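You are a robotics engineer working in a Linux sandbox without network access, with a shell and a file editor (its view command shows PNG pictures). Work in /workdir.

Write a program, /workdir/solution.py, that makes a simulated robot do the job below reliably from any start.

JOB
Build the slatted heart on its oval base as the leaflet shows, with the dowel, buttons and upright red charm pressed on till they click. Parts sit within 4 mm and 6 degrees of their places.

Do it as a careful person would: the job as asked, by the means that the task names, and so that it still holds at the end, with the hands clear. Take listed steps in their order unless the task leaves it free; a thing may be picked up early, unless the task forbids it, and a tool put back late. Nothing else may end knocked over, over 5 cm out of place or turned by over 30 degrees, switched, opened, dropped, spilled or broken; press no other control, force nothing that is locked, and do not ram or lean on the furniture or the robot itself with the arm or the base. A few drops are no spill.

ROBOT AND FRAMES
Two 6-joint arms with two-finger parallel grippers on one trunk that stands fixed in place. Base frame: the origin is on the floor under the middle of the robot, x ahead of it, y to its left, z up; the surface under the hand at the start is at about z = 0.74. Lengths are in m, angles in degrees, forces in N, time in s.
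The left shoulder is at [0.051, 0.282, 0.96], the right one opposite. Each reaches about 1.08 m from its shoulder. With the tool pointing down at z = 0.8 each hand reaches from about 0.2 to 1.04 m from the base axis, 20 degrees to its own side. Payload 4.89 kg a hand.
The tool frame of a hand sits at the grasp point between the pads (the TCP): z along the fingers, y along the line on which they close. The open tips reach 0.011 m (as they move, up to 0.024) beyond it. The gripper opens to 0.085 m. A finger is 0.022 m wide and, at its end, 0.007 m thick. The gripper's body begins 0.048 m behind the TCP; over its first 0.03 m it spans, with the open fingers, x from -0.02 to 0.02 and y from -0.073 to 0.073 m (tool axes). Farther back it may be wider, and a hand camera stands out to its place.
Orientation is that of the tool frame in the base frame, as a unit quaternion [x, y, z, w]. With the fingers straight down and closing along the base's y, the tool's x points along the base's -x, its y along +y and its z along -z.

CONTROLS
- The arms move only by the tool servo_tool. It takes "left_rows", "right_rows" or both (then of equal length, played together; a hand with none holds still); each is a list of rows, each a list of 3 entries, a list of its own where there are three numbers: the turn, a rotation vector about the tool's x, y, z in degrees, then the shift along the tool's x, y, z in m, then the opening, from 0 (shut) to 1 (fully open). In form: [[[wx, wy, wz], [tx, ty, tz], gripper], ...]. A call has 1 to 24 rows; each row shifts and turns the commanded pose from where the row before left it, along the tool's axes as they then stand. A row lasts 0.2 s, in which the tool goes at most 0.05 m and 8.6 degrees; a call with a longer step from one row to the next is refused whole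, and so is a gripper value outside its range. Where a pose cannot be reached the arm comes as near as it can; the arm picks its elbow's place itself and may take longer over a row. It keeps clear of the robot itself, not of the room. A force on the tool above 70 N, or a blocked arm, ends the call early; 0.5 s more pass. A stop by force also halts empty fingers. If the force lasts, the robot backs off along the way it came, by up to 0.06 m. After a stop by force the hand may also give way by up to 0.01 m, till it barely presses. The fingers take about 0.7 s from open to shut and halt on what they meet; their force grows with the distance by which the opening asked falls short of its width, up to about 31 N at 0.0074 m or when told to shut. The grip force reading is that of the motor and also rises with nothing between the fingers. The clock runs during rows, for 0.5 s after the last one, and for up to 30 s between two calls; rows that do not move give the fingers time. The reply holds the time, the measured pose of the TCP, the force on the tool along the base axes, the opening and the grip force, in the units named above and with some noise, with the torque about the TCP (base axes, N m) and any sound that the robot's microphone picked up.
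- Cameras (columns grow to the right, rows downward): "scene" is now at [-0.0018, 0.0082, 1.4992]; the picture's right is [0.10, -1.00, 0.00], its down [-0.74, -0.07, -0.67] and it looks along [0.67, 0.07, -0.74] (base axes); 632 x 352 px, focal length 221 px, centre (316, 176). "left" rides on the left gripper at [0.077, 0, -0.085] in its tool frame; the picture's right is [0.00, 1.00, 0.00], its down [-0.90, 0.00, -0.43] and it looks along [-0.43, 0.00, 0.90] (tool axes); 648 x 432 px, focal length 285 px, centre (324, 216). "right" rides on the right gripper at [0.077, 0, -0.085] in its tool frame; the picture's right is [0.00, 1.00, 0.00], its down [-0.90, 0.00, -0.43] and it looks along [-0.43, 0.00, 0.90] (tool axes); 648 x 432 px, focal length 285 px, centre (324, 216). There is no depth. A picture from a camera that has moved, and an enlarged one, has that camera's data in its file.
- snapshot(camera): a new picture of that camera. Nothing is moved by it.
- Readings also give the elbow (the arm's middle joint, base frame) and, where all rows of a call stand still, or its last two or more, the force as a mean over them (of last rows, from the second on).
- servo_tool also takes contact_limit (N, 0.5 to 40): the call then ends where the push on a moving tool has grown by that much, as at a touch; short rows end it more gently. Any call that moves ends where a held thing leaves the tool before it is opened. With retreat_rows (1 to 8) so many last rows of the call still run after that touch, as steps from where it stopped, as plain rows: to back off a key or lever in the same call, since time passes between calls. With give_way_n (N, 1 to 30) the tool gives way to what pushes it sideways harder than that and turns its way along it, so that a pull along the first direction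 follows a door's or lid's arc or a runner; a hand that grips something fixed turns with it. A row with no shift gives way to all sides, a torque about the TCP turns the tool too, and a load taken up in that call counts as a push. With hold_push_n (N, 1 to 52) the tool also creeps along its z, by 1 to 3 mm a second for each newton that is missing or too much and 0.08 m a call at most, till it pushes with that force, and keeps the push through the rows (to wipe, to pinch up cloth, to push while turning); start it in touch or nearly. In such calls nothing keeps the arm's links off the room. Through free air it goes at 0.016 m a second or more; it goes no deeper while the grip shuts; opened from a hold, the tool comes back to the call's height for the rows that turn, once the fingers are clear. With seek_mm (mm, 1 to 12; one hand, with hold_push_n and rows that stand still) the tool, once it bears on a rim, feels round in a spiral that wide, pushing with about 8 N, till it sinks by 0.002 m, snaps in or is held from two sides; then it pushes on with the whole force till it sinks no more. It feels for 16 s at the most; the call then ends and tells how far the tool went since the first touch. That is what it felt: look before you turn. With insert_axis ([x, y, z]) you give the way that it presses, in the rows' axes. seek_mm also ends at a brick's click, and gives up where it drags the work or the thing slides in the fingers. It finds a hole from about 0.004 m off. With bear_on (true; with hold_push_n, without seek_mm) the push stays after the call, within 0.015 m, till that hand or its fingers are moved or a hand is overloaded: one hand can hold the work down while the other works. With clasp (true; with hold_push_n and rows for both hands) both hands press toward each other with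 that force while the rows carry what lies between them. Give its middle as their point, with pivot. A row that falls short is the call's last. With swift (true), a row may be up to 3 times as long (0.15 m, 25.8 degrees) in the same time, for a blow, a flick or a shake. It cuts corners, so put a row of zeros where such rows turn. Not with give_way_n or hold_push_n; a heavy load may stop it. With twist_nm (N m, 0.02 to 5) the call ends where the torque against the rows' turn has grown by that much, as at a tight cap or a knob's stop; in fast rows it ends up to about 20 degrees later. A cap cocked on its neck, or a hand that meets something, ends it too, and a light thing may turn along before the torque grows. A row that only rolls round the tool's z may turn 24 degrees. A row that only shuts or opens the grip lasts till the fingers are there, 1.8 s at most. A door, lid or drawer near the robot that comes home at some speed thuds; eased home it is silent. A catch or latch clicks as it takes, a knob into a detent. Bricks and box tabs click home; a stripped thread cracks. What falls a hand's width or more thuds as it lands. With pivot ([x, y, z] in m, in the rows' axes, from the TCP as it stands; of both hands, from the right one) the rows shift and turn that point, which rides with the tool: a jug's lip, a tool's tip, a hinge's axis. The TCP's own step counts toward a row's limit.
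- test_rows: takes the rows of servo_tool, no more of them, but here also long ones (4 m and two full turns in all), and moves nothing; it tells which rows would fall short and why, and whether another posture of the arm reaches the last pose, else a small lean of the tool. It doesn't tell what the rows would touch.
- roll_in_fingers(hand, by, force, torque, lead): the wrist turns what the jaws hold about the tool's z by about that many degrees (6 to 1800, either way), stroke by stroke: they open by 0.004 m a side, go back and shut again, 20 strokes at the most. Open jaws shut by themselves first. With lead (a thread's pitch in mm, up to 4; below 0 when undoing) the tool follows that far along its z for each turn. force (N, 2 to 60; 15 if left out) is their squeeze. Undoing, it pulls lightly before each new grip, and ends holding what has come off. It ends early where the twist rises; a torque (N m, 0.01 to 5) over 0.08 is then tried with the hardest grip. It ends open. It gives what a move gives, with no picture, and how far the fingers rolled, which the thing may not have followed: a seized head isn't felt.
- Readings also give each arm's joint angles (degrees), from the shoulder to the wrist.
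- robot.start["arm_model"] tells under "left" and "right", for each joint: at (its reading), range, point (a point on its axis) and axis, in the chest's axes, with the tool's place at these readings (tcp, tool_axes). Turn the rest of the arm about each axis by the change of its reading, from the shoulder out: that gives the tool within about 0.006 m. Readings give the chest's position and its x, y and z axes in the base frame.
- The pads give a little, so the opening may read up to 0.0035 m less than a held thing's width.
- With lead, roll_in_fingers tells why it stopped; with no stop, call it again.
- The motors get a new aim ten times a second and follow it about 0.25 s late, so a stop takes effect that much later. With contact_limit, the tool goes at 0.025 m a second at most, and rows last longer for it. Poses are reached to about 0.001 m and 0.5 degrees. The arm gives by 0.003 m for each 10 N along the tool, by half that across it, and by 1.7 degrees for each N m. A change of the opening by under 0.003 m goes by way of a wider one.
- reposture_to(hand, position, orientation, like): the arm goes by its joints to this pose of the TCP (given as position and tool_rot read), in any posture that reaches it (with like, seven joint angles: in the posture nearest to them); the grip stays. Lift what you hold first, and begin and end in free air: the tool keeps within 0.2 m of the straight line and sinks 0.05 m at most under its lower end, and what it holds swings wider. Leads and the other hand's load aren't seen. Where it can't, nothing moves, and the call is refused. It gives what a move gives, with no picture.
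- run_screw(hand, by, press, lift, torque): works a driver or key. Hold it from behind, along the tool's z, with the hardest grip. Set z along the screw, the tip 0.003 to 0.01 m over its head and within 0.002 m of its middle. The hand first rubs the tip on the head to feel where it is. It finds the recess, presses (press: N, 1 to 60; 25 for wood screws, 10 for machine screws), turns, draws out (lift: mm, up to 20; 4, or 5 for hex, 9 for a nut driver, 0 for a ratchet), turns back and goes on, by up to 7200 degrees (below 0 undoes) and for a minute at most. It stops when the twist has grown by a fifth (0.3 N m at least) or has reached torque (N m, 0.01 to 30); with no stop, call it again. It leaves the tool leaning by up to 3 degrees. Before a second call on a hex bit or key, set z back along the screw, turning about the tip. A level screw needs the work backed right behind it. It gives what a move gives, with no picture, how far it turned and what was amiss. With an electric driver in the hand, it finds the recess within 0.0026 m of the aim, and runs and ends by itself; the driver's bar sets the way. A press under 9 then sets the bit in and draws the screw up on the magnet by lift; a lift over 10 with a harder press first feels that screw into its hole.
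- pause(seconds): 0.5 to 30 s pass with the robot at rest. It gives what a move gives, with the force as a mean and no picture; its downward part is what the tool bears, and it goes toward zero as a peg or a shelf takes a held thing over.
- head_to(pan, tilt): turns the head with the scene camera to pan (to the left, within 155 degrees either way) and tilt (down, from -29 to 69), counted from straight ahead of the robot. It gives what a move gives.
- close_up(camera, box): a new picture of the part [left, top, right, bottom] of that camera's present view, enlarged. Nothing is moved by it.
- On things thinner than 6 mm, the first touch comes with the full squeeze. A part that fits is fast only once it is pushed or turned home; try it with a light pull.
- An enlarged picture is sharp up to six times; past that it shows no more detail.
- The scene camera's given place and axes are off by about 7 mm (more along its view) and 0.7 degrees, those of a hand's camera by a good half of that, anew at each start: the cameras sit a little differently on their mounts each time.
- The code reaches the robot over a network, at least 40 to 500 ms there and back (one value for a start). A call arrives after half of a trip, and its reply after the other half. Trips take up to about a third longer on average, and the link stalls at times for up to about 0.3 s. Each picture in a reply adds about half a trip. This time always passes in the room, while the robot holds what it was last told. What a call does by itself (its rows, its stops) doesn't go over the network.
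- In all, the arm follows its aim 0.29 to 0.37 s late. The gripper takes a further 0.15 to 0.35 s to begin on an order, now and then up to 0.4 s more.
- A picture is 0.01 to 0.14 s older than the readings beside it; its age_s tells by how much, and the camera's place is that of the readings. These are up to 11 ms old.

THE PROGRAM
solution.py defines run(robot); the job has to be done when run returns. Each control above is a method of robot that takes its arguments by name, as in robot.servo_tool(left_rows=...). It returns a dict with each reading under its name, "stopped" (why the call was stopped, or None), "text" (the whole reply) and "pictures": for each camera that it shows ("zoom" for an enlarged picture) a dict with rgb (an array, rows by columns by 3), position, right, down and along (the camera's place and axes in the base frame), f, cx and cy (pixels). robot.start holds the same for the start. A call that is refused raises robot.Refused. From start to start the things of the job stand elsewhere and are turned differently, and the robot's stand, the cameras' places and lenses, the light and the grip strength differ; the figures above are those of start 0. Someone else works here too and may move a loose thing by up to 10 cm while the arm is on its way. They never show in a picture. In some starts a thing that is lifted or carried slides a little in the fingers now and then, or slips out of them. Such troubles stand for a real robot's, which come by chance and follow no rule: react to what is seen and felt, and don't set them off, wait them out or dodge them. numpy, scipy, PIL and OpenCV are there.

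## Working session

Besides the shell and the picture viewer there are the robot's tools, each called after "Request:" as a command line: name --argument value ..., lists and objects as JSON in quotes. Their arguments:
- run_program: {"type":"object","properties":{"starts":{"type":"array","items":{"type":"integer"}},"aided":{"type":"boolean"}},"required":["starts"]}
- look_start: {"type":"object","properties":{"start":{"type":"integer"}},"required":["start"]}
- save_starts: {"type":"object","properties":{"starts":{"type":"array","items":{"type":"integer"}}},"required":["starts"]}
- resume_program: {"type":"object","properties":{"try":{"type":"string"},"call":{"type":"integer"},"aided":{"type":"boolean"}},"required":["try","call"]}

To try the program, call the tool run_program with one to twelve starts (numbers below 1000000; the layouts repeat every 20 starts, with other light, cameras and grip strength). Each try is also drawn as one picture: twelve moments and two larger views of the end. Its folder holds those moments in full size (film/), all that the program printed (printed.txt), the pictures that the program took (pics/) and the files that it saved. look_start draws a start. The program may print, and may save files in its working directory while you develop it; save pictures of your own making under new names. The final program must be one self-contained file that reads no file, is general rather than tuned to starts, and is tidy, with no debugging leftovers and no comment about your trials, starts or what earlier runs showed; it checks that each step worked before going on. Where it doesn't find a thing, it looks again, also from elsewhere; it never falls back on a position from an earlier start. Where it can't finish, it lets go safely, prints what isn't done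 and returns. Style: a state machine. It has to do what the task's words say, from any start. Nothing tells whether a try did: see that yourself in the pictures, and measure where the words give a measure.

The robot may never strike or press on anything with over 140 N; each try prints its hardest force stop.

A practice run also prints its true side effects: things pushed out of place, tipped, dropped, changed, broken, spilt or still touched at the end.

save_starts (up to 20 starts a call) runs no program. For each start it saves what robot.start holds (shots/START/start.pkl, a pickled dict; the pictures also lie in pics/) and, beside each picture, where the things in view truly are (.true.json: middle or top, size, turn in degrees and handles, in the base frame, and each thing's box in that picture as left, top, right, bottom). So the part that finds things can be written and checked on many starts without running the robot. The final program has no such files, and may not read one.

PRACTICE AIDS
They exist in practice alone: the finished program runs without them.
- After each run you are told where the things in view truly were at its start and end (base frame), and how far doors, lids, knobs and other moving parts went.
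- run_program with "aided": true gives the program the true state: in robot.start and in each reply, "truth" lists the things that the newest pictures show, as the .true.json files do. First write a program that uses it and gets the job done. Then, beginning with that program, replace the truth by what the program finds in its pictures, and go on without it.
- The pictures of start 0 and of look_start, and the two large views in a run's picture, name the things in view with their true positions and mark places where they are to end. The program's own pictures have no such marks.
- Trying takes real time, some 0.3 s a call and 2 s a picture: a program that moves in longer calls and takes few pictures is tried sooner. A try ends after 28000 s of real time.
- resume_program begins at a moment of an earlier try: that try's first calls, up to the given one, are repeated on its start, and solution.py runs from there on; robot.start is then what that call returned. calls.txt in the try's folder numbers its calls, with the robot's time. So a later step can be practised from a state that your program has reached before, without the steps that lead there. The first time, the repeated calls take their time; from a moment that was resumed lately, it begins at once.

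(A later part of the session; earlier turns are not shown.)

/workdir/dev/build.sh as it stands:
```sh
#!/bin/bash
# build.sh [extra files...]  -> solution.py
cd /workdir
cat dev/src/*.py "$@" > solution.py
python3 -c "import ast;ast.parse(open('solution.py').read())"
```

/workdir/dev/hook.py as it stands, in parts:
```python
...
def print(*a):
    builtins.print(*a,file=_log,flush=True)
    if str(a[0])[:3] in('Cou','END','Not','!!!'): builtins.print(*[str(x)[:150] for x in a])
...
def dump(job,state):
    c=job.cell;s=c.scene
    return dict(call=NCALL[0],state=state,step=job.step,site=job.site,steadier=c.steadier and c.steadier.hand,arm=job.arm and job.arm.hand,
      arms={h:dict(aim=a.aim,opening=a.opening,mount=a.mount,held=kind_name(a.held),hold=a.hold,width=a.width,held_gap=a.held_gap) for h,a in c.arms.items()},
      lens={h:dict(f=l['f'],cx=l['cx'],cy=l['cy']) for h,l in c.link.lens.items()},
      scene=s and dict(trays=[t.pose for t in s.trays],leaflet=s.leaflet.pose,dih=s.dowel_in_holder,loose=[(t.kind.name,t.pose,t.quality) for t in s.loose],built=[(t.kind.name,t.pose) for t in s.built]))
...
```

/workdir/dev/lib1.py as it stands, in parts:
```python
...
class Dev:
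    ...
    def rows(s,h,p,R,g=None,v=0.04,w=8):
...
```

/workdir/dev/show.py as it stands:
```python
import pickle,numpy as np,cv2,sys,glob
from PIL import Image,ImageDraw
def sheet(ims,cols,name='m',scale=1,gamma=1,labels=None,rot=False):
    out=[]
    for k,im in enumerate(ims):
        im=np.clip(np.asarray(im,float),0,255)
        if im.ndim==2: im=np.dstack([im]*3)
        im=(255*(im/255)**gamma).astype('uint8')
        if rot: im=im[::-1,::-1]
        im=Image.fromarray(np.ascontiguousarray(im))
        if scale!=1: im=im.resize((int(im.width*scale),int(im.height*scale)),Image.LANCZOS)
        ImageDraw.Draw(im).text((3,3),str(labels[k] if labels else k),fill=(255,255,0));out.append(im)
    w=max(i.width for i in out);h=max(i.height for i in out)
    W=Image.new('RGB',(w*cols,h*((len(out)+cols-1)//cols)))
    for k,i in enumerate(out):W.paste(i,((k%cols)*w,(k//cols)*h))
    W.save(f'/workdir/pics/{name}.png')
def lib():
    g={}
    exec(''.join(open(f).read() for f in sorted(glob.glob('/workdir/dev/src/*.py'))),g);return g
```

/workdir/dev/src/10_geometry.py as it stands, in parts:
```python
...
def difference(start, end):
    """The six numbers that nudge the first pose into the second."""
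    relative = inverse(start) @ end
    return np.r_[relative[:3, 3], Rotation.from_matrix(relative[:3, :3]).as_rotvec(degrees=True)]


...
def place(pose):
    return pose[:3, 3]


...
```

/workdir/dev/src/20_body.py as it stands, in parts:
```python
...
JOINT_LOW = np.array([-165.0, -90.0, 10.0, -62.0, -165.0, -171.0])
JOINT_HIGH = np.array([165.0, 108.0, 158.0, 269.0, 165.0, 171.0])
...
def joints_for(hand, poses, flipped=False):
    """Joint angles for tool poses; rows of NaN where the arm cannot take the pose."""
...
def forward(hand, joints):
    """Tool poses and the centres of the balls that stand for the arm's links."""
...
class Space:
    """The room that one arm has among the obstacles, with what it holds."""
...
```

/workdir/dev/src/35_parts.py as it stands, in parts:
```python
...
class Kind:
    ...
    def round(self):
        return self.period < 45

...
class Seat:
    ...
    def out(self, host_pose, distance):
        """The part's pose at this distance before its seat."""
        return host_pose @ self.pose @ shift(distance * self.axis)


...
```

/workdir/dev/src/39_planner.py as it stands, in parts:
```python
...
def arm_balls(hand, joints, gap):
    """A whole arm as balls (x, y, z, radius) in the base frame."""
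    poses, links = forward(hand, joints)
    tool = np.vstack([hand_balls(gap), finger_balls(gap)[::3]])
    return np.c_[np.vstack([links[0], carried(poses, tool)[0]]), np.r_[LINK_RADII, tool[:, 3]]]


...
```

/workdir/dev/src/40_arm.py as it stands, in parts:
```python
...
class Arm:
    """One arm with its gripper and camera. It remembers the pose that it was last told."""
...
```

```bash
cd /workdir; cat dev/src/60_*.py; cat dev/src/39_*.py
```

```text
# --------------------------------------------------------- the state machine

class State(enum.Enum):
    CALIBRATE = "find how the hands' cameras sit"
    SURVEY = "find the trays, the leaflet and the parts"
    CHOOSE = "decide what comes next"
    SEARCH = "look for a part"
    ARRANGE = "make room and set the stand where both arms can work on it"
    SHIFT = "lay a part where it can be gripped for mounting"
    FETCH = "pick the next part up"
    MOUNT = "put it in its place"
    PUSH = "push it home"
    CHECK = "look whether it sits"
    RECOVER = "get free after a setback"
    FINISH = "let go and look the heart over"
    GIVE_UP = "let go safely and tell what is not done"
    DONE = "stop"


class Job:
    """Each state has a method of its name, which returns the state that follows."""
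    PATIENCE = 8

    def __init__(self, robot):
        self.cell = Cell(robot)
        self.step, self.setbacks = 0, 0
        self.arm, self.thing, self.options = None, None, None
        self.site, self.trouble = None, None

    @property
    def scene(self):
        return self.cell.scene

    @property
    def seat(self):
        return LEAFLET_ORDER[self.step]

    def run(self, state=State.CALIBRATE):
        while state is not State.DONE:
            try:
                state = getattr(self, state.name.lower())()
            except Trouble as trouble:
                print(f"Could not {state.value}: {trouble}.")
                self.trouble, self.setbacks = trouble, self.setbacks + 1
                state = State.RECOVER if self.setbacks <= self.PATIENCE else State.GIVE_UP

    def calibrate(self):
        arms = self.cell.arms.values()
        for arm in arms:
            arm.lift(1180 - arm.pose[2, 3], 45)
        for arm in arms:
            for pose in SURVEY_POSES[arm.hand]:
                self.cell.go(arm, joints_for(arm.hand, pose)[0])
                if arm.calibrate():
                    break
        return State.SURVEY

    def survey(self):
        looks = []
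        for arm in reversed(self.cell.arms.values()):
            for pose in SURVEY_POSES[arm.hand]:
                self.cell.go(arm, joints_for(arm.hand, pose)[0])
                looks.append(self.cell.look(arm))
        trays = find_trays(looks)
        if len(trays) < 2:
            raise Trouble("the trays do not show")
        leaflet = find_leaflet(looks, np.mean([place(tray.pose) for tray in trays], 0))
        self.cell.scene = Scene(trays, leaflet.pose)
        for look in looks:
            self.scene.update(*look)
        self.cell.search(PARTS + (HOLDER,))
        return State.CHOOSE

    def choose(self):
        if self.step == len(LEAFLET_ORDER):
            return State.FINISH
        if self.step > 0 and not self.scene.built:
            return State.ARRANGE
        if self.arm and self.arm.held is self.seat.kind:
            return State.MOUNT
        things = self.scene.all(self.seat.kind)
        if not things:
            raise Missing(self.seat.kind, None)
        choices = []
        for arm in self.cell.arms.values():
            planner = planner_for(self.scene, arm.hand, self.seat)
            options = planner.mountable(self.seat) if planner else []
            plans = [planner.fetch(thing, options) for thing in things] if options else []
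            choices += [(plan.cost + 6 * (arm is self.cell.steadier) - 5 * plan.thing.quality, arm, plan.thing, options)
                        for plan in plans if plan]
        if not choices:
            return State.SHIFT
        _, self.arm, self.thing, self.options = min(choices, key=lambda choice: choice[0])
        return State.FETCH

    def arrange(self):
        stand = self.scene.all(STAND)[0]
        if self.site is None:
            self.site = choose_site(self.scene, stand)
        for thing in in_the_way(self.scene, self.site):
            self.cell.relocate(thing, free_spots(self.scene.with_heart(finished_heart(self.site), self.scene.loose), thing))
        stand = self.cell.relocate(stand, [self.site])
        self.scene.loose.remove(stand)
        self.scene.built.append(stand)
        return State.CHOOSE

    def shift(self):
        thing = self.scene.all(self.seat.kind)[0]
        self.cell.unsteady()
        self.cell.relocate(thing, free_spots(self.scene, thing))
        return State.CHOOSE

    def fetch(self):
        if self.seat.in_front:
            self.cell.steady(self.cell.other(self.arm))
        elif self.seat.kind is FRAME:
            self.cell.find_stand([self.arm, self.cell.other(self.arm)])
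        self.cell.pick(self.arm, self.thing, self.options)
        return State.MOUNT

    def mount(self):
        self.clicked = self.cell.mount(self.arm, self.seat)
        return State.PUSH if self.seat.kind in SLATS or self.seat.clicks and not self.clicked else State.CHECK

    def push(self):
        self.clicked = self.cell.push_home(self.arm, self.seat)
        return State.CHECK

    def check(self):
        print("misfit", self.cell.misfit(self.arm, self.seat), self.clicked)
        self.scene.build_in(self.seat)
        print(f"The {self.seat.kind.name} is in place.")
        self.step, self.setbacks = self.step + 1, 0
        return State.CHOOSE

    def recover(self):
        trouble = self.trouble
        if isinstance(trouble, Missing):
            self.cell.search([trouble.kind], trouble.point)
            return State.CHOOSE
        return State.GIVE_UP

    def finish(self):
        self.cell.unsteady()
        for arm in self.cell.arms.values():
            self.cell.park(arm)
        return State.DONE

    def give_up(self):
        return State.DONE


def run(robot):
    Job(robot).run()
# ------------------------------------------------------------------- planning

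APPROACH, LOOK_GAP = 60.0, 40.0
PARKED = {hand: joints_for(hand, downward((380, y, 1190), 180, 0))[0] for hand, y in zip(HANDS, (400, -400))}
OTHER = dict(zip(HANDS, HANDS[::-1]))


def arm_balls(hand, joints, gap):
    """A whole arm as balls (x, y, z, radius) in the base frame."""
    poses, links = forward(hand, joints)
    tool = np.vstack([hand_balls(gap), finger_balls(gap)[::3]])
    return np.c_[np.vstack([links[0], carried(poses, tool)[0]]), np.r_[LINK_RADII, tool[:, 3]]]


@dataclass
class Stroke:
    """A checked straight way of the tool: its pose at the work and the posture to begin in."""
    pose: np.ndarray
    joints: np.ndarray
    cost: float
    gap: float


@dataclass
class Plan:
    thing: Thing
    hand: str
    grip: Grip
    stroke: Stroke
    cost: float


def best_stroke(space, poses, way, fingers_meet, postures=(False,), like=None, limit=np.inf):
    """Of some tool poses, the one whose way is free and the easiest to reach, or None."""
    like = PARKED[space.hand] if like is None else like
    ways = np.array([way(pose) for pose in poses])
    options = []
    for flipped in postures:
        joints = joints_for(space.hand, ways, flipped).reshape(len(ways), -1, 6)
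        effort = length((joints[:, 0] - like) * JOINT_COST) / 30 + 5 * flipped
        effort += np.maximum(np.abs(joints[..., 5]).max(1) - 155, 0) / 3 + np.maximum(28 - joints[..., 2].min(1), 0) / 2
        smooth = np.abs(np.diff(joints, axis=1)).max((1, 2)) < 40
        options += [(effort[k], poses[k], joints[k]) for k in np.flatnonzero(smooth)]
    best = None
    for effort, pose, joints in sorted(options, key=lambda option: option[0]):
        if effort >= (best.cost if best else limit):
            break
        room = space.room(joints, fingers_meet).min()
        cost = effort + 2.5 * max(0, 5 - room)
        if room > 0.3 and cost < (best.cost if best else limit):
            best = Stroke(pose, joints[0], cost, space.gap)
    return best


def pick_way(pose):
    return [pose @ shift(0, 0, -back) for back in (APPROACH, 35, 18, 7, 0)] + [shift(0, 0, up) @ pose for up in (25, APPROACH)]


def put_way(pose):
    return pick_way(pose)[::-1]


class Planner:
    """Finds strokes for one arm among the scene's things, the other arm standing as given."""

    def __init__(self, scene, hand, other_arm=None):
        self.scene, self.hand = scene, hand
        self.other_arm = arm_balls(OTHER[hand], PARKED[OTHER[hand]], FULL_GAP) if other_arm is None else other_arm

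    def space(self, gap, without=(), load=()):
        return Space(self.hand, gap, self.scene.obstacles(without), self.other_arm, load)

    def at_table(self, thing, poses, width, way, like=None, limit=np.inf):
        """The best stroke to take a thing from where it lies, or to leave it there."""
        level = self.scene.level(BUTTON, place(thing.pose))
        tips = finger_balls(width)
        poses = [pose for pose in poses if (apply(pose, tips[:, :3])[:, 2] - tips[:, 3]).min() > level + 0.2]
        best = None
        for spare, penalty in ((11, 0), (6, 5)) if poses else ():
            space = self.space(min(width + spare, FULL_GAP), [thing])
            standing_up = [piece for piece in space.boxes if piece.top > level + 1]
            found = best_stroke(space, poses, way, standing_up, like=like, limit=(best.cost if best else limit) - penalty)
            if found:
                best, best.cost = found, found.cost + penalty
        return best

    def pick(self, thing, grip, like=None, limit=np.inf):
        poses = [thing.pose @ spin @ grip.pose for spin in thing.kind.spins]
        return self.at_table(thing, poses, grip.width, pick_way, like, limit)

    def put(self, thing, hold, width):
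        poses = [thing.pose @ spin @ inverse(hold) for spin in thing.kind.spins]
        return self.at_table(thing, poses, width, put_way)

    def mount(self, seat, hold, width, like=None):
        """The best stroke that brings a part, held like this, to its seat."""
        seated = self.scene.host(seat).pose @ seat.pose
        outward = seated[:3, :3] @ seat.axis
        last = DEEP_GRIP + SLAT + 3 if seat.kind in SLATS else 0

        def way(pose):
            ahead = [shift(out * outward) @ pose for out in np.linspace(seat.travel + LOOK_GAP, last, 6)]
            return ahead + [ahead[-1] @ shift(0, 0, -back) for back in (25, APPROACH)]

        poses = [seated @ spin @ inverse(hold) for spin in seat.kind.spins]
        space = self.space(width + 7)
        passed = self.scene.obstacles([self.scene.host(seat)]) if seat.kind is BEAD else space.boxes
        return best_stroke(space, poses, way, passed, (False, True), like)

    def steady(self):
        """The best stroke to take hold of the frame from behind."""
        frame = self.scene.find_built(FRAME)
        ideal = self.scene.find_built(STAND).pose @ FRAME_SEAT.pose
        space = self.space(FULL_GAP - 3, [frame])
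        found = []
        for grip in STEADYING_GRIPS:
            stroke = best_stroke(space, [ideal @ grip.pose], lambda pose: pick_way(pose)[:5], [])
            found += [(stroke.cost + grip.cost, stroke)] if stroke else []
        return min(found, key=lambda option: option[0])[1] if found else None

    def mountable(self, seat):
        """The grips with which the part can be mounted, each with that stroke, best first."""
        pairs = [(grip, self.mount(seat, inverse(grip.pose), grip.width)) for grip in seat.kind.grips]
        return sorted((pair for pair in pairs if pair[1]), key=lambda pair: pair[0].cost + pair[1].cost)

    def fetch(self, thing, mountable, like=None):
        """The best plan to pick a thing up with one of these grips, or None."""
        best = None
        for grip, mount in mountable:
            spent = grip.cost + mount.cost
            stroke = self.pick(thing, grip, like, best.cost - spent if best else np.inf)
            if stroke:
                best = Plan(thing, self.hand, grip, stroke, spent + stroke.cost)
        return best

    def look_at(self, point, distance, directions):
        """A free posture from which the camera sees the point, from the first direction that has one."""
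        space = self.space(FULL_GAP)
        for side, tilt in directions:
            ray = place(NOMINAL_MOUNT) + distance * turn(Y, -12)[:3, 2]
            joints = joints_for(self.hand, downward(point, side, tilt) @ shift(-ray))[0]
            if not np.isnan(joints).any() and joints[2] > 20 and space.room(joints)[0] > 15:
                return joints
        return None


def planner_for(scene, hand, seat):
    """The planner for mounting a part with this hand, the other steadying the frame if need be."""
    if not seat.in_front:
        return Planner(scene, hand)
    hold = Planner(scene, OTHER[hand]).steady()
    return hold and Planner(scene, hand, arm_balls(OTHER[hand], joints_for(OTHER[hand], hold.pose)[0], 68))


def workable(scene):
    """Whether the arms can do the hardest steps on the scene's finished heart."""
    whole = scene.built
    for number, hand in ((4, "right"), (5, "left"), (8, "left"), (9, "right"), (15, "right"), (16, "right"), (17, "right")):
        seat = LEAFLET_ORDER[number]
        planner = planner_for(scene.with_heart(whole[:number], []), hand, seat)
        if not planner or not any(planner.mount(seat, inverse(grip.pose), grip.width) for grip in seat.kind.grips):
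            return False
    return True


def choose_site(scene, stand):
    """A pose for the stand between the trays, its heart facing the robot."""
    fixed = [piece for thing in (*scene.trays, scene.leaflet) for piece in thing.boxes()]
    others = np.array([place(thing.pose) for thing in scene.loose if thing is not stand])
    outline = oval(0, 3)
    sites = np.array([flat(x, y, TABLE, yaw) for x in np.arange(scene.low[0] + 40, scene.high[0] - 40, 15)
                      for y in np.arange(*(tray.pose[1, 3] for tray in scene.trays), 8) for yaw in range(-110, -69, 10)])
    room = room_around(carried(sites, outline), np.zeros(len(outline)), fixed)
    crowd = np.clip(3 - cdist(sites[:, :3, 3], others) / 55, 0, 1).sum(1)
    ideal = max(550, scene.low[0] + 120)
    costs = [abs(site[0, 3] - ideal) / 18 + abs(heading(site) + 90) / 5 for site in sites] + crowd + np.maximum(25 - room, 0) / 3
    for k in [k for k in np.argsort(costs) if room[k] > 7][:150:3]:
        if workable(scene.with_heart(finished_heart(sites[k]), [])):
            return sites[k]
    raise Trouble("there is no room to build between the trays")


def in_the_way(scene, site):
    """The loose parts that could not be fetched in their turn with the stand on this site."""
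    whole = finished_heart(site)
    loose = [thing for thing in scene.loose if thing.kind is not STAND]
    found = []
    for kind in (*SLATS, FRAME, CHARM, BEAD, BUTTON):
        near = [thing for thing in scene.all(kind) if length(place(thing.pose) - place(site)) < 280]
        if not near:
            continue
        step = max(k for k, seat in enumerate(LEAFLET_ORDER) if seat.kind is kind)
        seat = LEAFLET_ORDER[step]
        planner = planner_for(scene.with_heart(whole[:step], loose), "left" if kind in SLATS else "right", seat)
        options = planner.mountable(seat) if planner else []
        for thing in near:
            outline = np.vstack([piece.balls() for piece in thing.boxes()])
            room = room_around(outline[None, :, :3], outline[:, 3], whole[0].boxes())[0]
            if room < 14 or not planner.fetch(thing, options):
                found.append(thing)
    return found


def free_spots(scene, thing):
    """Poses in which the thing could lie well clear of everything, the handiest first."""
    outline = np.vstack([piece.balls() for piece in thing.kind.bulk])
    handy = place(scene.trays[thing.kind in SLATS].pose) * (1, 0.8, 1) - (40, 0, 0)
    handy[0] = np.clip(handy[0], 480, 680)
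    spots = [flat(x, y, scene.level(thing.kind, (x, y, TABLE)), yaw)
             for x in np.arange(scene.low[0] + 15, scene.high[0], 22) for y in np.arange(scene.low[1] - 80, scene.high[1], 22)
             for yaw in np.arange(-90, thing.kind.period - 90, 45)]
    spots = np.array(sorted(spots, key=lambda spot: length(place(spot) - handy) + abs(wrap(heading(spot) + 90)) / 4))
    points = carried(spots, outline)
    room = np.zeros(len(spots))
    for level in np.unique(spots[:, 2, 3]):
        here = spots[:, 2, 3] == level
        room[here] = room_around(points[here], outline[:, 3],
                                 [piece for piece in scene.obstacles([thing]) if piece.top > level + 1])
    on_table = points[..., 0].min(1) > scene.low[0] - 10
    return [spot for least in ((26, 500), (12, 26)) for spot in spots[on_table & (room > least[0]) & (room <= least[1])]]
```

```bash
cd /workdir; cat dev/src/35_*.py dev/src/38_*.py
```

```text
# ------------------------------------------------------------------ the parts
# A part's z axis points away from the face that it lies on; y is its "up" in the heart.

@dataclass
class Grip:
    """The tool's pose in a part's frame, the width between the pads there, and a penalty."""
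    pose: np.ndarray
    width: float
    cost: float = 0.0


def grip(tip, side, tilt, width, cost=0.0, offset=0.0):
    """A grip with the shut fingertips at a point, the pads slid sideways by the offset."""
    return Grip(downward(tip, side, tilt) @ shift(offset, 0, -fingertip(width)), width, cost)


def low_grips(y, width, sides, leans, above=1.3, x=0.0, cost=0.0):
    """Grips whose fingertips end this far above the face that the part lies on;
    each lean is a tilt with an offset."""
    return [grip((x, y, above + (10 - offset * np.sign(tilt)) * np.sin(np.radians(abs(tilt)))), side, tilt, width,
                 cost + abs(tilt) / 5 + abs(offset) / 2, offset)
            for side in sides for tilt, offset in leans]


def tilted(*tilts):
    return [(tilt, 0) for tilt in tilts]


@dataclass(eq=False)
class Kind:
    """How a kind of thing looks, what room it takes and how it can be held."""
    name: str
    colour: str
    layers: list
    bulk: list
    grips: list = ()
    period: float = 360.0
    count: int = 1

    @property
    def round(self):
        return self.period < 45

    @property
    def spins(self):
        """The turns about z that leave it looking the same."""
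        return [turn(Z, angle) for angle in np.arange(0, 360, self.period)]


@dataclass(eq=False)
class Thing:
    kind: Kind
    pose: np.ndarray
    quality: float = 1.0

    def boxes(self):
        return [piece.moved(self.pose) for piece in self.kind.bulk]

    def layers(self, counts=True):
        return [layer.moved(self.pose, counts) for layer in self.kind.layers]


def rims(*rings):
    return Layer([Wire(np.vstack([sides_of(ring) for ring in rings]))])


def square(half, z):
    return at_height(rectangle((-half, half), (-half, half)), z)


def oval(inset, z):
    return at_height(circle(1, count=64) * (87.7 - inset, 63.5 - inset), z)


def lump(*rings):
    return Lump(np.vstack(rings))


def peg(x, y, bottom, top):
    return turned([(2.95, bottom), (2.95, top - 1.4), (1.7, top)], x, y, count=16)


def slat(name, right_half, pieces, held, extras=()):
    """A slat, its origin between the holes. Held lists the places (x, lowest y, highest y)
    where the pads can span it; between the rails they can reach past its back."""
    holes = rims(*(at_height(circle(3.6, x, count=20), SLAT) for x in (-PEG_X, PEG_X)))
    grips = []
    for x, *span in held:
        across = np.mean(span), np.ptp(span), (0, 180)
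        grips += low_grips(*across, [(0, offset) for offset in ((0,) if x else (0, -2, 2, -4, 4))], -DEEP_GRIP, x, abs(x) / 12)
        grips += low_grips(*across, tilted(-12, 12), -DEEP_GRIP, x, 2 + abs(x) / 12)
        grips += [] if x else low_grips(*across, tilted(0, -10, 10, -22, 22), 0.8, cost=SHALLOW_COST)
    return Kind(f"{name} slat", name, [Layer([Prism(mirrored(right_half), 0, SLAT)]), holes, *extras],
                [box((-half, half), span, (0, SLAT)) for half, span in pieces], grips)


SLAT, FRAME_DEPTH, PEG_LENGTH, PEG_X, CHARM_X = 6.0, 18.0, 14.0, 27.0, 70.0
DEEP_GRIP, SHALLOW_COST = 4.0, 25.0
SMALL_PART_LEANS = ((0, 0), (0, 4), (0, -4), (12, 0), (-12, 0), (12, 4), (-12, -4), (22, 4), (-22, -4), (-28, -6))
PEG_ROWS = (-60.4, -26.5, 12.5, 56.4)
DOWEL_LENGTH, COLLAR_TOP, FOOT, BEAD_HEIGHT = 199.0, 20.2, 14.3, 23.0

BASE = Kind("oval base", "black",
            [Layer([lump(oval(0, 0), oval(0, 6.9), oval(2.6, 9.5)), lump(oval(6.4, 8), oval(6.4, 16.3), oval(9.2, 19))]),
             rims(square(7.25, 18.5))],
            [box((-x, x), (-y, y), (0, 19), 3) for x, y in ((88, 24), (80, 41), (66, 55), (42, 64))], period=180)
ROD = Layer([lump(square(4.95, 20), square(4.95, 150)),
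             lump(square(4.95, 150), square(4.95, 197.7), square(3.5, DOWEL_LENGTH)),
             lump(square(10.9, 14.5), square(10.9, 18.3), square(9, COLLAR_TOP))])
DOWEL = Kind("dowel", "black", [Layer([lump(square(6.9, 0), square(6.9, 14.5)), *ROD.shapes])],
             [box((-5, 5), (-5, 5), (20, DOWEL_LENGTH)), box((-11, 11), (-11, 11), (0, 20))],
             [grip((0, 0, 75), 0, tilt, 10, cost, -3) for tilt, cost in ((-45, 0), (-55, 2), (-39, 2))], period=90)
STAND = Kind("base with its dowel", "black", [BASE.layers[0], ROD.moved(shift(0, 0, 5))],
             BASE.bulk + [piece.moved(shift(0, 0, 5)) for piece in DOWEL.bulk],
             [grip((0, 0, 172), side, tilt, 10, abs(tilt) / 15) for side in (0, 90) for tilt in (0, -20, -40)], period=180)
BEAD = Kind("bead", "wood",
            [Layer([turned([(np.sqrt(15 ** 2 - z ** 2), 11.5 + z) for z in np.linspace(-11.5, 11.5, 9)])]),
             rims(at_height(circle(7.5), BEAD_HEIGHT))],
            [box((-14.5, 14.5), (-14.5, 14.5), (0, BEAD_HEIGHT), 10)],
            [Grip(downward((0, 0, 11.5), 0, tilt) @ shift(4 * np.sign(tilt), 0, -17.5), 29, cost)
             for tilt, cost in ((56, 0), (-40, 1), (-48, 2), (64, 3))], period=15, count=3)
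FRAME = Kind("frame", "wood",
             [Layer([Prism(mirrored([(0, -45.3), (20.1, -45.3), (20.1, -70.3), (33.9, -70.3),
                                     (33.9, 70.3), (20.1, 70.3), (20.1, 14.6), (0, 14.6)]), 0, FRAME_DEPTH)]),
              Layer([peg(x, y, FRAME_DEPTH, FRAME_DEPTH + PEG_LENGTH) for x in (-PEG_X, PEG_X) for y in PEG_ROWS])],
             [box((-34, 34), (-70.5, 70.5), (0, FRAME_DEPTH))]
             + [box((x - 3, x + 3), (-63.5, 59.5), (FRAME_DEPTH, FRAME_DEPTH + PEG_LENGTH)) for x in (-PEG_X, PEG_X)],
             low_grips(-10, 68, (-90,), tilted(0, 12, 24, -12), 3) + low_grips(-10, 68, (90,), tilted(0, -12), 3))
BLACK = slat("black", [(102.6, -19.3), *circle(50.2, 52, -17, 10, 128, 13), (12.6, 15), (6, 7.6), (0, -1)],
             [(103, (-19.5, 10)), (88, (10, 33))], [(0, -19.3, 13.5), (-52, -19.3, 33.2), (52, -19.3, 33.2)])
PURPLE = slat("purple", [(99.3, -15.3), (103, 0), (103.8, 15.4)], [(104, (-15.5, 15.5))],
              [(x, -15.3, 15.4) for x in (0, -44, 44)], [Layer([peg(CHARM_X, 0, SLAT, PEG_LENGTH)])])
BLUE = slat("blue", [(75.6, -13.7), (87.1, 0), (96.1, 14)], [(96, (-14, 14))], [(x, -13.7, 14) for x in (0, -44, 44)])
WHITE = slat("white", [(0, -49.1), (67.3, 11.5)], [(67, (-9, 11.5)), (44, (-29, -9)), (22, (-49, -29))], [(0, -49.1, 11.5)])
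BUTTON = Kind("button", "wood",
              [Layer([turned([(7.97, 0), (7.97, 8.7), (7.45, 10.3), (6.83, 11.4), (5.5, 12.3), (3, 12.9)])])],
              [box((-8, 8), (-8, 8), (0, 13), 5)],
              low_grips(0, 16, (0,), SMALL_PART_LEANS, 2), period=15, count=8)
CHARM = Kind("charm", "red",
             [Layer([Prism(mirrored([(0, -14.7), (1.2, -14.3), *circle(8.5, 8.4, 6.5, -42, 150, 14), (0, 9)]), 0, 13)])],
             [box((-17, 17), (-2, 15), (0, 13), 5), box((-9, 9), (-15, 0), (0, 13), 5)],
             low_grips(6.5, 34, (-90, 90), SMALL_PART_LEANS, 3))
HOLDER = Kind("dowel holder", "wood", [Layer([lump(square(19.8, 0), square(19.8, 12.3))])],
              [box((-20, 20), (-20, 20), (0, 12.5))], period=90)
TRAY = Kind("tray", "green", [Layer([block((-139.7, 139.7), (-159.7, 159.7), (1, 16.3))])],
            [box((-140, 140), (-160, 160), (0, 5))]
            + [box(span, (-160, 160), (0, 17)) for span in ((-140, -134), (134, 140))]
            + [box((-140, 140), span, (0, 17)) for span in ((-160, -154), (154, 160))], period=180, count=2)
RAIL_SPANS = [((x - 4, x + 4), (-145, 145 if abs(x) < 50 else 80), (5, 13)) for x in (-75, -17, 17, 75)]
RAILS = Kind("rails", "wood", [Layer([block(*spans) for spans in RAIL_SPANS])], [box(*spans) for spans in RAIL_SPANS])
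LEAFLET = Kind("leaflet", "white", [Layer([Lump([(x, y, z) for x in (-210, 210) for y, z in ((-95, 0), (58, 265))])])],
               [Box(shift(0, -18, 132) @ turn(X, -30), (214, 6, 156)), box((-214, 214), (-95, 100), (0, 8)),
                box((-214, 214), (0, 100), (0, 160))])
SLATS = (WHITE, BLUE, PURPLE, BLACK)
PARTS = (BASE, FRAME, *SLATS, CHARM, BEAD, BUTTON)
PEG_ENDS = Layer([peg(x, 0, SLAT, PEG_LENGTH) for x in (-PEG_X, PEG_X)])


@dataclass(eq=False)
class Seat:
    """Where a part belongs on its host. It comes in against its own axis and is engaged
    for the last stretch of the travel; the force is the push that it takes to get there."""
    kind: Kind
    host: Kind
    pose: np.ndarray
    axis: np.ndarray
    travel: float
    force: float = 0.0
    clicks: bool = False

    @property
    def in_front(self):
        return self.host in (FRAME, PURPLE)

    @property
    def contacts(self):
        """The points of the part that meet the host first."""
        if self.kind in SLATS:
            return [(-PEG_X, 0, 0), (PEG_X, 0, 0)]
        return [(0, -45, 9) if self.kind is FRAME else (0, 0, 0)]

    def out(self, host_pose, distance):
        """The part's pose at this distance before its seat."""
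        return host_pose @ self.pose @ shift(distance * self.axis)


FRAME_SEAT = Seat(FRAME, STAND, shift(0, 9, 214) @ turn(X, 90), Y, 35)
LEAFLET_ORDER = [
    Seat(DOWEL, BASE, shift(0, 0, 5), Z, 14, 9, clicks=True),
    *(Seat(BEAD, STAND, shift(0, 0, 25.6 + k * BEAD_HEIGHT), Z, 178.4 - k * BEAD_HEIGHT) for k in range(3)),
    FRAME_SEAT,
    *(Seat(kind, FRAME, shift(0, y, FRAME_DEPTH), Z, PEG_LENGTH, 2.5) for kind, y in zip(SLATS, PEG_ROWS)),
    *(Seat(BUTTON, FRAME, shift(x, y, FRAME_DEPTH + SLAT), Z, 8, 6, clicks=True)
      for y in PEG_ROWS[::-1] for x in (-PEG_X, PEG_X)),
    Seat(CHARM, PURPLE, shift(CHARM_X, 0, SLAT), Z, 8, 6, clicks=True)]
STEADYING_GRIPS = [Grip(shift(0, y, FRAME_DEPTH - 2 - 10 * np.cos(np.radians(lean))) @ turn(X, 90 - lean)
                        @ turn(Z, side) @ shift(0, 0, -fingertip(68)), 68, cost)
                   for y, lean, cost in ((-12, 35, 0), (-12, 45, 1), (0, 25, 3), (20, 16, 8)) for side in (90, -90)]


def finished_heart(stand):
    """All parts in their places on a stand with this pose."""
    things = [Thing(STAND, stand)]
    for seat in LEAFLET_ORDER[1:]:
        host = next(thing for thing in things if thing.kind is seat.host)
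        things.append(Thing(seat.kind, host.pose @ seat.pose))
    return things


# ------------------------------------------------------ what is known of the table

class Scene:
    """The trays, the leaflet, the loose parts and the parts that are built in."""

    def __init__(self, trays, leaflet):
        self.trays, self.leaflet = trays, Thing(LEAFLET, leaflet)
        self.rails = Thing(RAILS, trays[1].pose)
        self.loose, self.built, self.dowel_in_holder = [], [], True
        corners = np.vstack([points_of(tray.layers()) for tray in trays])
        self.low, self.high = corners.min(0)[:2], corners.max(0)[:2]
        self.zone = np.array([self.low - (50, 230), self.high + (190, 110)])
        self.walls = [box((-500, 2000), (-2000, min(-610, self.low[1] - 270)), (0, 2000)),
                      box((leaflet[0, 3] + 170, 2000), (-2000, 2000), (0, 2000))]

    def all(self, kind):
        return [thing for thing in self.loose if thing.kind is kind]

    def find_built(self, kind):
        return next((thing for thing in self.built if thing.kind is kind), None)

    def host(self, seat):
        return self.find_built(seat.host) or self.all(seat.host)[0]

    def riders(self, host):
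        """The host and the parts that move with it."""
        if host not in self.built:
            return [host]
        return self.built if host.kind is STAND else self.built[self.built.index(self.find_built(FRAME)):]

    def displace(self, host, pose):
        change = pose @ inverse(host.pose)
        for thing in self.riders(host):
            thing.pose = change @ thing.pose

    @staticmethod
    def shown(things, trusted):
        """The layers of parts that are built together, seen from the front. Slats and beads
        have some play, so their outlines count only if they are named as trusted."""
        layers = []
        for thing in things:
            layers += thing.layers(thing in trusted or thing.kind is BUTTON and trusted[0].kind is FRAME)
            if thing.kind in SLATS:
                layers.append(PEG_ENDS.moved(thing.pose, trusted[0].kind is FRAME))
        return layers

    def build_in(self, seat):
        host = self.host(seat)
        if seat.kind is DOWEL:
            host.kind = STAND
        else:
            self.built.append(Thing(seat.kind, host.pose @ seat.pose))

    def forget(self, thing):
        self.loose = [other for other in self.loose if other is not thing]

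    def with_heart(self, built, loose):
        """The same table with other parts on it, for planning ahead."""
        other = copy.copy(self)
        other.built, other.loose = built, loose
        return other

    def level(self, kind, point):
        """The height of what a thing of this kind would lie on there."""
        for tray in self.trays:
            if (np.abs(apply(inverse(tray.pose), point)[:2]) < (137, 157)).all():
                return TABLE + (13 if tray is self.trays[1] and kind in (*SLATS, FRAME) else 5)
        return TABLE

    def obstacles(self, without=()):
        things = [*self.trays, self.rails, self.leaflet, *self.loose, *self.built]
        return self.walls + [piece for thing in things if thing not in without for piece in thing.boxes()]

    def covers(self, view, things):
        layers = [layer for thing in things for layer in thing.layers()]
        return cv2.dilate(silhouette(view, layers), np.ones((5, 5))) > 0.2

    def update(self, view, cover):
        """Takes in a picture from above: drops what is plainly gone, adds what shows."""
        masks = colour_masks(view, cover[::2, ::2] > 0)
        hidden = (cover[::2, ::2] > 0) | self.covers(view, [self.leaflet, *self.built])
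        ground = view.on_level(np.indices(view.size).T, TABLE + 10)
        zone = ((ground[..., :2] > self.zone[0]) & (ground[..., :2] < self.zone[1])).all(2)
        zone &= (length(ground - place(view.camera)) < 760) & (view.depth(ground) > 0)
        clear = zone & ~hidden & ~self.covers(view, self.all(DOWEL))
        clear[:12] = clear[-12:] = clear[:, :12] = clear[:, -12:] = False
        glare = (view.rgb.min(2) > 248)[zone].mean() > 0.3 if zone.any() else True
        for thing in [] if glare else list(self.loose):
            shape = silhouette(view, thing.layers()) > 0.6
            if shape.any() and clear[shape].mean() > 0.9 and masks[thing.kind.colour][shape].mean() < 0.25:
                self.loose.remove(thing)
        for kinds in ((BASE, BLACK), (WHITE,), (BLUE,), (PURPLE,), (CHARM,), (FRAME, HOLDER), (BEAD, BUTTON)):
            if FRAME in kinds:
                hidden |= self.covers(view, [self.rails, *self.all(PURPLE)]) | masks["black"]
            if BEAD in kinds:
                hidden |= self.covers(view, self.all(FRAME) + self.all(HOLDER))
            wanted = [kind for kind in kinds if self.still_needed(kind)]
            for thing in spot(view, masks[kinds[0].colour], hidden, zone, wanted, self.level):
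                self.add(thing)

    def still_needed(self, kind):
        if kind is BASE and self.all(STAND) + self.built:
            return 0
        return kind.count - sum(thing.kind is kind for thing in self.built)

    def add(self, thing):
        """Notes a sighting, unless a larger or better one stands for the same thing."""
        def overlap(small, large):
            middle = apply(small.pose, small.kind.bulk[0].pose[:3, 3])
            return min(piece.distance(middle) for piece in large.boxes()) < 4

        rivals = [other for other in self.loose if other.kind is thing.kind and thing.kind.count == 1
                  or other.kind.colour == thing.kind.colour and (overlap(thing, other) or overlap(other, thing))]
        if all((rival.kind.round, -rival.quality) > (thing.kind.round, -thing.quality) for rival in rivals):
            self.loose = [other for other in self.loose if other not in rivals] + [thing]
            if thing.kind is HOLDER and self.dowel_in_holder:
                self.loose = [other for other in self.loose if other.kind is not DOWEL] + [Thing(DOWEL, thing.pose)]
```

```bash
cd /workdir; cat dev/lg.sh dev/res.py dev/ed.py; tail -40 runs/036_start9/log.txt | cut -c1-260; ls runs/036_start9 | head -30; tail -5 runs/036_start9/calls.txt
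```

```text
#!/bin/bash
# lg.sh RUN FROM-PATTERN [lines] [grep pattern]
f=$(ls -d /workdir/runs/$1* | head -1)/log.txt
awk -v pat="$2" '$0~pat{p=1} p' $f | grep -E "${4:-.}" | sed 's/| o \[.*//; s/  */ /g; s/\(\.[0-9][0-9]\)[0-9]*/\1/g; s/np.float64//g' | cut -c1-130 | head -${3:-40}
# res.py RUN STEP [which]  -> builds solution.py resuming at the CHOOSE of that step; prints the call number
import sys,pickle,base64,subprocess,glob
run=glob.glob(f'/workdir/runs/{sys.argv[1]}*')[0];L=[d for d in pickle.load(open(run+'/states.pkl','rb')) if d['step']==int(sys.argv[2])]
d=L[int(sys.argv[3]) if len(sys.argv)>3 else 0]
open('/tmp/resume.py','w').write(f'RESUME={base64.b64encode(pickle.dumps(d))!r}\n')
subprocess.run(['/workdir/dev/build.sh','dev/hook.py','/tmp/resume.py',*sys.argv[4:]]);print(run.split('/')[-1],'call',d['call'])
import glob
def path(f): return glob.glob(f'/workdir/dev/src/{f}*.py')[0] if not f.endswith('.py') else f
def sub(f,a,b,cnt=1):
    f=path(f);s=open(f).read();assert a in s,(f,a);open(f,'w').write(s.replace(a,b,cnt))
def method(f,name,new):
    """replace a def (method or function) by new text"""
    import re
    f=path(f);s=open(f).read()
    m=re.search(r'^( *)(?:@\w+\n *)?def '+name+r'\(',s,re.M);assert m,name
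    ind=len(m.group(1));lines=s[m.start():].split('\n');k=1
    if lines[0].strip().startswith('@'): k=2
    while k<len(lines) and (not lines[k].strip() or len(lines[k])-len(lines[k].lstrip())>ind): k+=1
    while not lines[k-1].strip(): k-=1
    rest=lines[k:]
    if not new:
        while rest and not rest[0].strip(): rest=rest[1:]
    open(f,'w').write(s[:m.start()]+(new.rstrip('\n')+'\n' if new else '')+'\n'.join(rest))
== choose step 14 #510 t936.3 cpu1
== fetch step 14 #510 t936.3 cpu7
!!! path [ 57.6  45.9 108.2 221.6 145.6  18.7]
!!! path [ 51.29  22.29  89.31 207.28 136.14  34.34]
!!! path [ 40.54  24.65  89.85 223.44 133.92  29.84]
!!! path [ 19.6   32.55 104.8  208.67 124.82  45.63]
!!! path [  2.08  40.95  79.45 112.17  81.24  46.45]
!!! right 24 [53.7, 30.9, 0.0, 96.3, 212.7, 139.6, 28.2] [ 129.49  177.48 -386.18  -29.49  -19.4    -9.21]
!!! head pan, tilt: [-3.2, 47.7]
Could not pick the next part up: servo_tool was refused: row 1 steps farther than a row can; nothing moved.
END step 14 calls 512 t 946.3
calls.txt
film
film.png
log.txt
pics
printed.txt
solution.py
states.pkl
507 933.7 s servo_tool
508 934.9 s servo_tool
509 936.2 s servo_tool
510 936.3 s close_up
511 946.3 s servo_tool
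```

```bash
cd /workdir; cat > /tmp/dbg.py <<'E'
_fo=Arm.follow
def follow(self,poses,still=0,**o):
    poses=list(poses)
    if len(poses)>20 and not globals().get('DID'):
        globals()['DID']=1
        aim=self.aim;rows=[]
        for pose in poses[:24]:
            s=difference(aim,pose);aim=pose
            rows.append([s[3:].round(5).tolist(),(s[:3]/1000).round(7).tolist(),1.0])
        print('!!! joints',self.joints,self.link.arms['left'].joints)
        for k,p in enumerate(poses[:24]): print('row',k,place(p),joints_for(self.hand,p)[0])
        r=self.link.robot.test_rows(**{self.hand+'_rows':rows})
        print('TEST',r['text'])
        r=self.link.robot.servo_tool(**{self.hand+'_rows':rows})
        print('SERVO',r['text']); print(list(r))
        raise SystemExit
    return _fo(self,poses,still,**o)
Arm.follow=follow
E
python3 dev/res.py 035_start9 14 0 /tmp/dbg.py
```

```text
035_start9 call 510
```

Request:
resume_program --try "035_start9" --call 510

```text
start 9: the program ran to its end; ended at 946 s after 2 calls; force stops 0; side effects: sh frame is still touched; picture: runs/037_start9/film.png
truly, at the start (base frame, m): oval base middle [0.723, 0.022, 0.749], turned 78.0 degrees; large bead middle [0.614, -0.239, 0.757], turned -67.0 degrees; large bead middle [0.68, -0.337, 0.757], turned -100.0 degrees; large bead middle [0.548, -0.106, 0.752], turned -9.0 degrees; batten frame middle [0.525, 0.056, 0.756], turned -104.0 degrees; white slat middle [0.714, 0.296, 0.756], turned -95.0 degrees; blue slat middle [0.579, 0.309, 0.756], turned -95.0 degrees; purple slat middle [0.639, 0.303, 0.76], turned -95.0 degrees; black slat middle [0.509, 0.315, 0.756], turned -95.0 degrees; square dowel middle [0.75, -0.39, 0.844], turned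 -90.0 degrees; wooden button middle [0.722, -0.212, 0.752], turned -34.0 degrees; wooden button middle [0.764, -0.14, 0.747], turned 175.0 degrees; wooden button middle [0.633, -0.121, 0.747], turned -104.0 degrees; wooden button middle [0.852, -0.248, 0.747], turned -121.0 degrees; wooden button middle [0.529, -0.195, 0.752], turned 135.0 degrees; wooden button middle [0.69, -0.412, 0.752], turned 164.0 degrees
truly, at the end (base frame, m): oval base middle [0.559, 0.059, 0.749], turned 90.0 degrees; batten frame middle [0.552, 0.059, 0.953], turned -90.0 degrees; blue slat middle [0.547, 0.058, 0.926], turned -90.0 degrees; purple slat middle [0.543, 0.06, 0.965], turned -90.0 degrees; black slat middle [0.546, 0.06, 1.016], turned -90.0 degrees; square dowel middle [0.559, 0.059, 0.844], turned 0.0 degrees; wooden button middle [0.537, 0.087, 1.009], turned -90.0 degrees; wooden button middle [0.537, 0.086, 0.926], turned 90.0 degrees; wooden button middle [0.536, 0.033, 1.01], turned 62.0 degrees; slat tray middle [0.614, 0.305, 0.748], turned -95.0 degrees; button tray middle [0.635, -0.295, 0.748], turned -90.0 degrees; heart leaflet middle [0.983, 0.031, 0.873], turned -84.0 degrees
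!!! joints [ 57.6  45.9 108.2 221.6 145.6  18.7] [18.7 38.3 64.  68.5 79.2 14.8]
```

```bash
cd /workdir; cat runs/037_start9/log.txt | cut -c1-900
```

```text
== choose step 14 #510 t936.3 cpu1
== fetch step 14 #510 t936.3 cpu7
!!! joints [ 57.6  45.9 108.2 221.6 145.6  18.7] [18.7 38.3 64.  68.5 79.2 14.8]
row 0 [470.72  95.03 977.53] [ 56.94  43.44 106.23 220.11 144.61  20.33]
row 1 [ 481.57  102.13 1013.53] [ 56.29  40.98 104.26 218.62 143.63  21.96]
row 2 [ 491.33  107.24 1051.05] [ 55.63  38.52 102.3  217.13 142.64  23.59]
row 3 [ 499.86  110.29 1089.95] [ 54.97  36.06 100.33 215.63 141.66  25.22]
row 4 [ 507.02  111.22 1130.07] [ 54.31  33.6   98.36 214.14 140.67  26.85]
row 5 [ 512.67  109.99 1171.22] [ 53.66  31.14  96.39 212.65 139.69  28.48]
row 6 [ 516.67  106.57 1213.23] [ 53.    28.68  94.43 211.16 138.7   30.11]
row 7 [ 518.9   100.94 1255.91] [ 52.34  26.22  92.46 209.67 137.71  31.74]
row 8 [ 519.24   93.11 1299.05] [ 51.68  23.76  90.49 208.18 136.73  33.37]
row 9 [ 533.2    70.51 1327.16] [ 49.33  22.72  89.41 210.22 135.73  33.52]
row 10 [ 555.82   41.02 1330.36] [ 46.08  23.44  89.57 215.12 135.06  32.16]
row 11 [ 575.94    9.94 1333.14] [ 42.82  24.15  89.74 220.01 134.39  30.79]
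row 12 [ 598.7   -17.53 1323.06] [ 39.54  25.03  90.56 222.74 133.49  30.59]
row 13 [ 623.24  -31.45 1292.91] [ 37.05  25.97  92.34 220.98 132.41  32.47]
row 14 [ 646.13  -47.68 1261.76] [ 34.55  26.91  94.12 219.22 131.32  34.35]
row 15 [ 667.09  -66.11 1229.72] [ 32.06  27.85  95.9  217.46 130.24  36.23]
row 16 [ 685.86  -86.56 1196.92] [ 29.57  28.79  97.68 215.7  129.16  38.11]
row 17 [ 702.19 -108.84 1163.5 ] [ 27.07  29.73  99.46 213.94 128.07  39.99]
row 18 [ 715.87 -132.73 1129.61] [ 24.58  30.67 101.24 212.19 126.99  41.87]
row 19 [ 726.7  -157.98 1095.39] [ 22.09  31.61 103.02 210.43 125.91  43.75]
row 20 [ 734.51 -184.32 1061.01] [ 19.6   32.55 104.8  208.67 124.82  45.63]
row 21 [ 756.1  -182.81 1035.89] [ 18.15  33.24 102.71 200.71 121.23  45.7 ]
row 22 [ 772.57 -183.06 1011.24] [ 16.8   33.89 100.75 193.25 117.86  45.76]
row 23 [ 785.21 -184.73  986.15] [ 15.44  34.54  98.79 185.79 114.49  45.83]
TEST right hand would fall short: row 7, 8, 9, 11, 12, 13, 14, 15, 16, 17, 18, 19, 20, 21, 22, 23, 24 (row 7: the arm would meet the other arm; short by 0.033 m and 3.0 degrees; another posture of the arm reaches the last pose)
SERVO time: 946.3
left_position: [0.5685, 0.059, 0.9567]
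left_tool_rot: [0.005, 0.953, -0.002, -0.303]
left_wrist_force: [-0.4, -0.2, -0.1]
left_moment: [0.01, 0.01, -0.04]
left_finger_gap: 0.0678
left_grip_force: 30.3
left_joint angles: [18.7, 38.3, 0.0, 64.0, 68.5, 79.2, 14.8]
left_elbow: [0.3097, 0.3305, 1.2951]
right_position: [0.5116, 0.1113, 1.1751]
right_tool_rot: [0.134, 0.713, 0.171, 0.667]
right_wrist_force: [0.7, 0.2, 0.6]
right_moment: [0.02, -0.03, 0.01]
right_finger_gap: 0.0853
right_grip_force: 0.0
right_joint angles: [53.9, 31.1, 0.0, 96.0, 212.4, 140.0, 28.6]
right_elbow: [0.1841, -0.2402, 1.3239]
right hand out of reach, approached as far as the arm can: row 7 (row 7: the arm would meet the other arm; short by 0.041 m and 4.0 degrees)
right joints allow a turn about the tool's z of: [140.0, -200.0]
chest position: [-0.0, -0.0, 0.96]
chest axes: [[1.0, 0.0, 0.0], [0.0, 1.0, 0.0], [0.0, 0.0, 1.0]]
head pan, tilt: [-3.2, 47.7]
['stopped', 'text', 'time', 'left_position', 'left_tool_rot', 'left_wrist_force', 'left_moment', 'left_finger_gap', 'left_grip_force', 'left_joint angles', 'left_elbow', 'right_position', 'right_tool_rot', 'right_wrist_force', 'right_moment', 'right_finger_gap', 'right_grip_force', 'right_joint angles', 'right_elbow', 'right hand out of reach, approached as far as the arm can', "right joints allow a turn about the tool's z of", 'chest position', 'chest axes', 'head pan, tilt', 'pictures']
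```

```bash
cd /workdir; cat dev/off.py | head -40; cat > /tmp/t.py <<'E'
exec(open('/workdir/dev/off.py').read())
L=arm_balls('left',np.array([18.7,38.3,64,68.5,79.2,14.8]),68)
for j in ([56.94,43.44,106.23,220.11,144.61,20.33],[54.31,33.6,98.36,214.14,140.67,26.85],[53.9,31.1,96.0,212.4,140.0,28.6],[53.,28.68,94.43,211.16,138.7,30.11],[52.34,26.22,92.46,209.67,137.71,31.74],[51.68,23.76,90.49,208.18,136.73,33.37],[49.33,22.72,89.41,210.22,135.73,33.52]):
    R=arm_balls('right',np.array(j),85)
    D=cdist(R[:,:3],L[:,:3])-R[:,3:]-L[:,3]
    i,k=np.unravel_index(D.argmin(),D.shape);print(j,D.min(),i,k,R[i],L[k])
    D=D[:26];i,k=np.unravel_index(D.argmin(),D.shape);print('   links',D.min(),i,k)
E
python3 /tmp/t.py
```

```text
import sys;sys.path.insert(0,'/workdir/dev')
from show import *
import glob as _g,time,json
exec(''.join(open(f).read() for f in sorted(_g.glob('/workdir/dev/src/*.py'))))
np.set_printoptions(precision=2,suppress=True,linewidth=200)
def mkview(d,mount=None):
    v=View(dict(rgb=d['rgb'],f=d['f'],cx=d['centre'][0]+.5,cy=d['centre'][1]+.5),d['tool'],NOMINAL_MOUNT if mount is None else mount,d['gap'])
    if mount is None: v.camera=d['camera']
    return v
def load(f): return pickle.load(open(f,'rb'))
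def overlay(view,layers,pose,cover=None,gamma=.7,up=1):
    im=(255*(view.rgb/255)**gamma).astype('uint8')
    if up!=1: im=cv2.resize(im,None,fx=up,fy=up,interpolation=cv2.INTER_CUBIC)
    P,N=outline_samples(view,layers,pose,cover)
    if len(P):
        px=view.project(apply(pose,P));m,c=nearest_edges(cv2.GaussianBlur(view.rgb,(0,0),.9),px,N,3)
        for p,mm,cc in zip((px+.5)*up-.5,m,c):
            im[min(int(round(p[1])),im.shape[0]-1),min(int(round(p[0])),im.shape[1]-1)]=(0,255,0) if abs(mm)<1 and cc>4 else (255,0,255)
    return im
def sight(run,n):
    d=load(glob.glob(f'/workdir/runs/{run}*/v{n:03d}.pkl')[0]);v=mkview(d['view']);L=[]
    for shapes,pose,counts in d['layers']:
        S=[]
        for cls,dd in shapes: o=object.__new__(globals()[cls]);o.__dict__.update(dd);S.append(o)
        L.append(Layer(S,pose,counts))
    cover=None if d['cover'] is None else np.unpackbits(d['cover']).reshape(2*v.size[1],-1)*255
    return v,L,cover,d
KINDS={k.name:k for k in(*PARTS,HOLDER,DOWEL,STAND,*globals().get('ODD_KINDS',()))}
def state(run,k):
    d=load(glob.glob(f'/workdir/runs/{run}*/states.pkl')[0])[k];q=d['scene'];s=Scene([Thing(TRAY,p) for p in q['trays']],q['leaflet']);s.dowel_in_holder=q['dih']
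    s.loose=[Thing(KINDS[n],p,k) for n,p,k in q['loose']];s.built=[Thing(KINDS[n],p) for n,p in q['built']]
    return s,d
[56.94, 43.44, 106.23, 220.11, 144.61, 20.33] 76.88880394034919 89 89 [476.59  49.78 965.47   3.5 ] [554.02  21.19 950.49   3.5 ]
   links 90.7372479255632 22 3
[54.31, 33.6, 98.36, 214.14, 140.67, 26.85] 28.20240502273723 89 32 [ 514.88   71.25 1106.2     3.5 ] [ 556.79   63.78 1082.55   17.  ]
   links 45.78404306527614 22 5
[53.9, 31.1, 96.0, 212.4, 140.0, 28.6] 31.156681401901352 22 5 [ 245.21   93.91 1188.44   43.  ] [ 223.67  218.91 1237.94   62.  ]
   links 31.156681401901352 22 5
[53.0, 28.68, 94.43, 211.16, 138.7, 30.11] 24.302646581988 23 6 [ 285.35   89.23 1218.45   43.  ] [ 265.26  204.83 1293.53   72.  ]
   links 24.302646581988 23 6
[52.34, 26.22, 92.46, 209.67, 137.71, 31.74] 16.000500393082774 23 6 [ 287.67   82.21 1253.24   43.  ] [ 265.26  204.83 1293.53   72.  ]
   links 16.000500393082774 23 6
[51.68, 23.76, 90.49, 208.18, 136.73, 33.37] 18.638846324428897 23 6 [ 288.36   73.31 1288.21   43.  ] [ 265.26  204.83 1293.53   72.  ]
   links 18.638846324428897 23 6
[49.33, 22.72, 89.41, 210.22, 135.73, 33.52] 31.961520868865534 21 6 [ 296.94   61.38 1258.8    47.  ] [ 265.26  204.83 1293.53   72.  ]
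   links 31.961520868865534 21 6
```

```bash
cd /workdir; cat > /tmp/dbg.py <<'E'
import re
def run(robot):
    r=robot.pause(seconds=.5)
    j0=np.delete(r['right_joint angles'],2);jl=np.delete(r['left_joint angles'],2)
    dice=np.random.default_rng(0);out=[]
    L=arm_balls('left',jl,68)
    n=0
    while n<220:
        j1=j0+dice.normal(0,1,6)*(18,22,25,40,30,50)
        J=np.linspace(j0,j1,25)
        if (j1<JOINT_LOW).any() or (j1>JOINT_HIGH).any() or j1[4]<20: continue
        sp=Space('right',85,[],L)
        room=sp.room(J,[])
        if room.min()>25: continue
        P=forward('right',J)[0]
        rows=[]
        for a,b in zip(P,P[1:]):
            s=difference(a,b);rows.append([s[3:].round(5).tolist(),(s[:3]/1000).round(7).tolist(),1.0])
        try: t=robot.test_rows(right_rows=rows)['text']
        except robot.Refused as e: t='refused '+str(e)
        out.append((J,t));n+=1
    pickle.dump((jl,out),open('probe.pkl','wb'))
E
python3 dev/res.py 035_start9 14 0 /tmp/dbg.py
```

```text
035_start9 call 510
```

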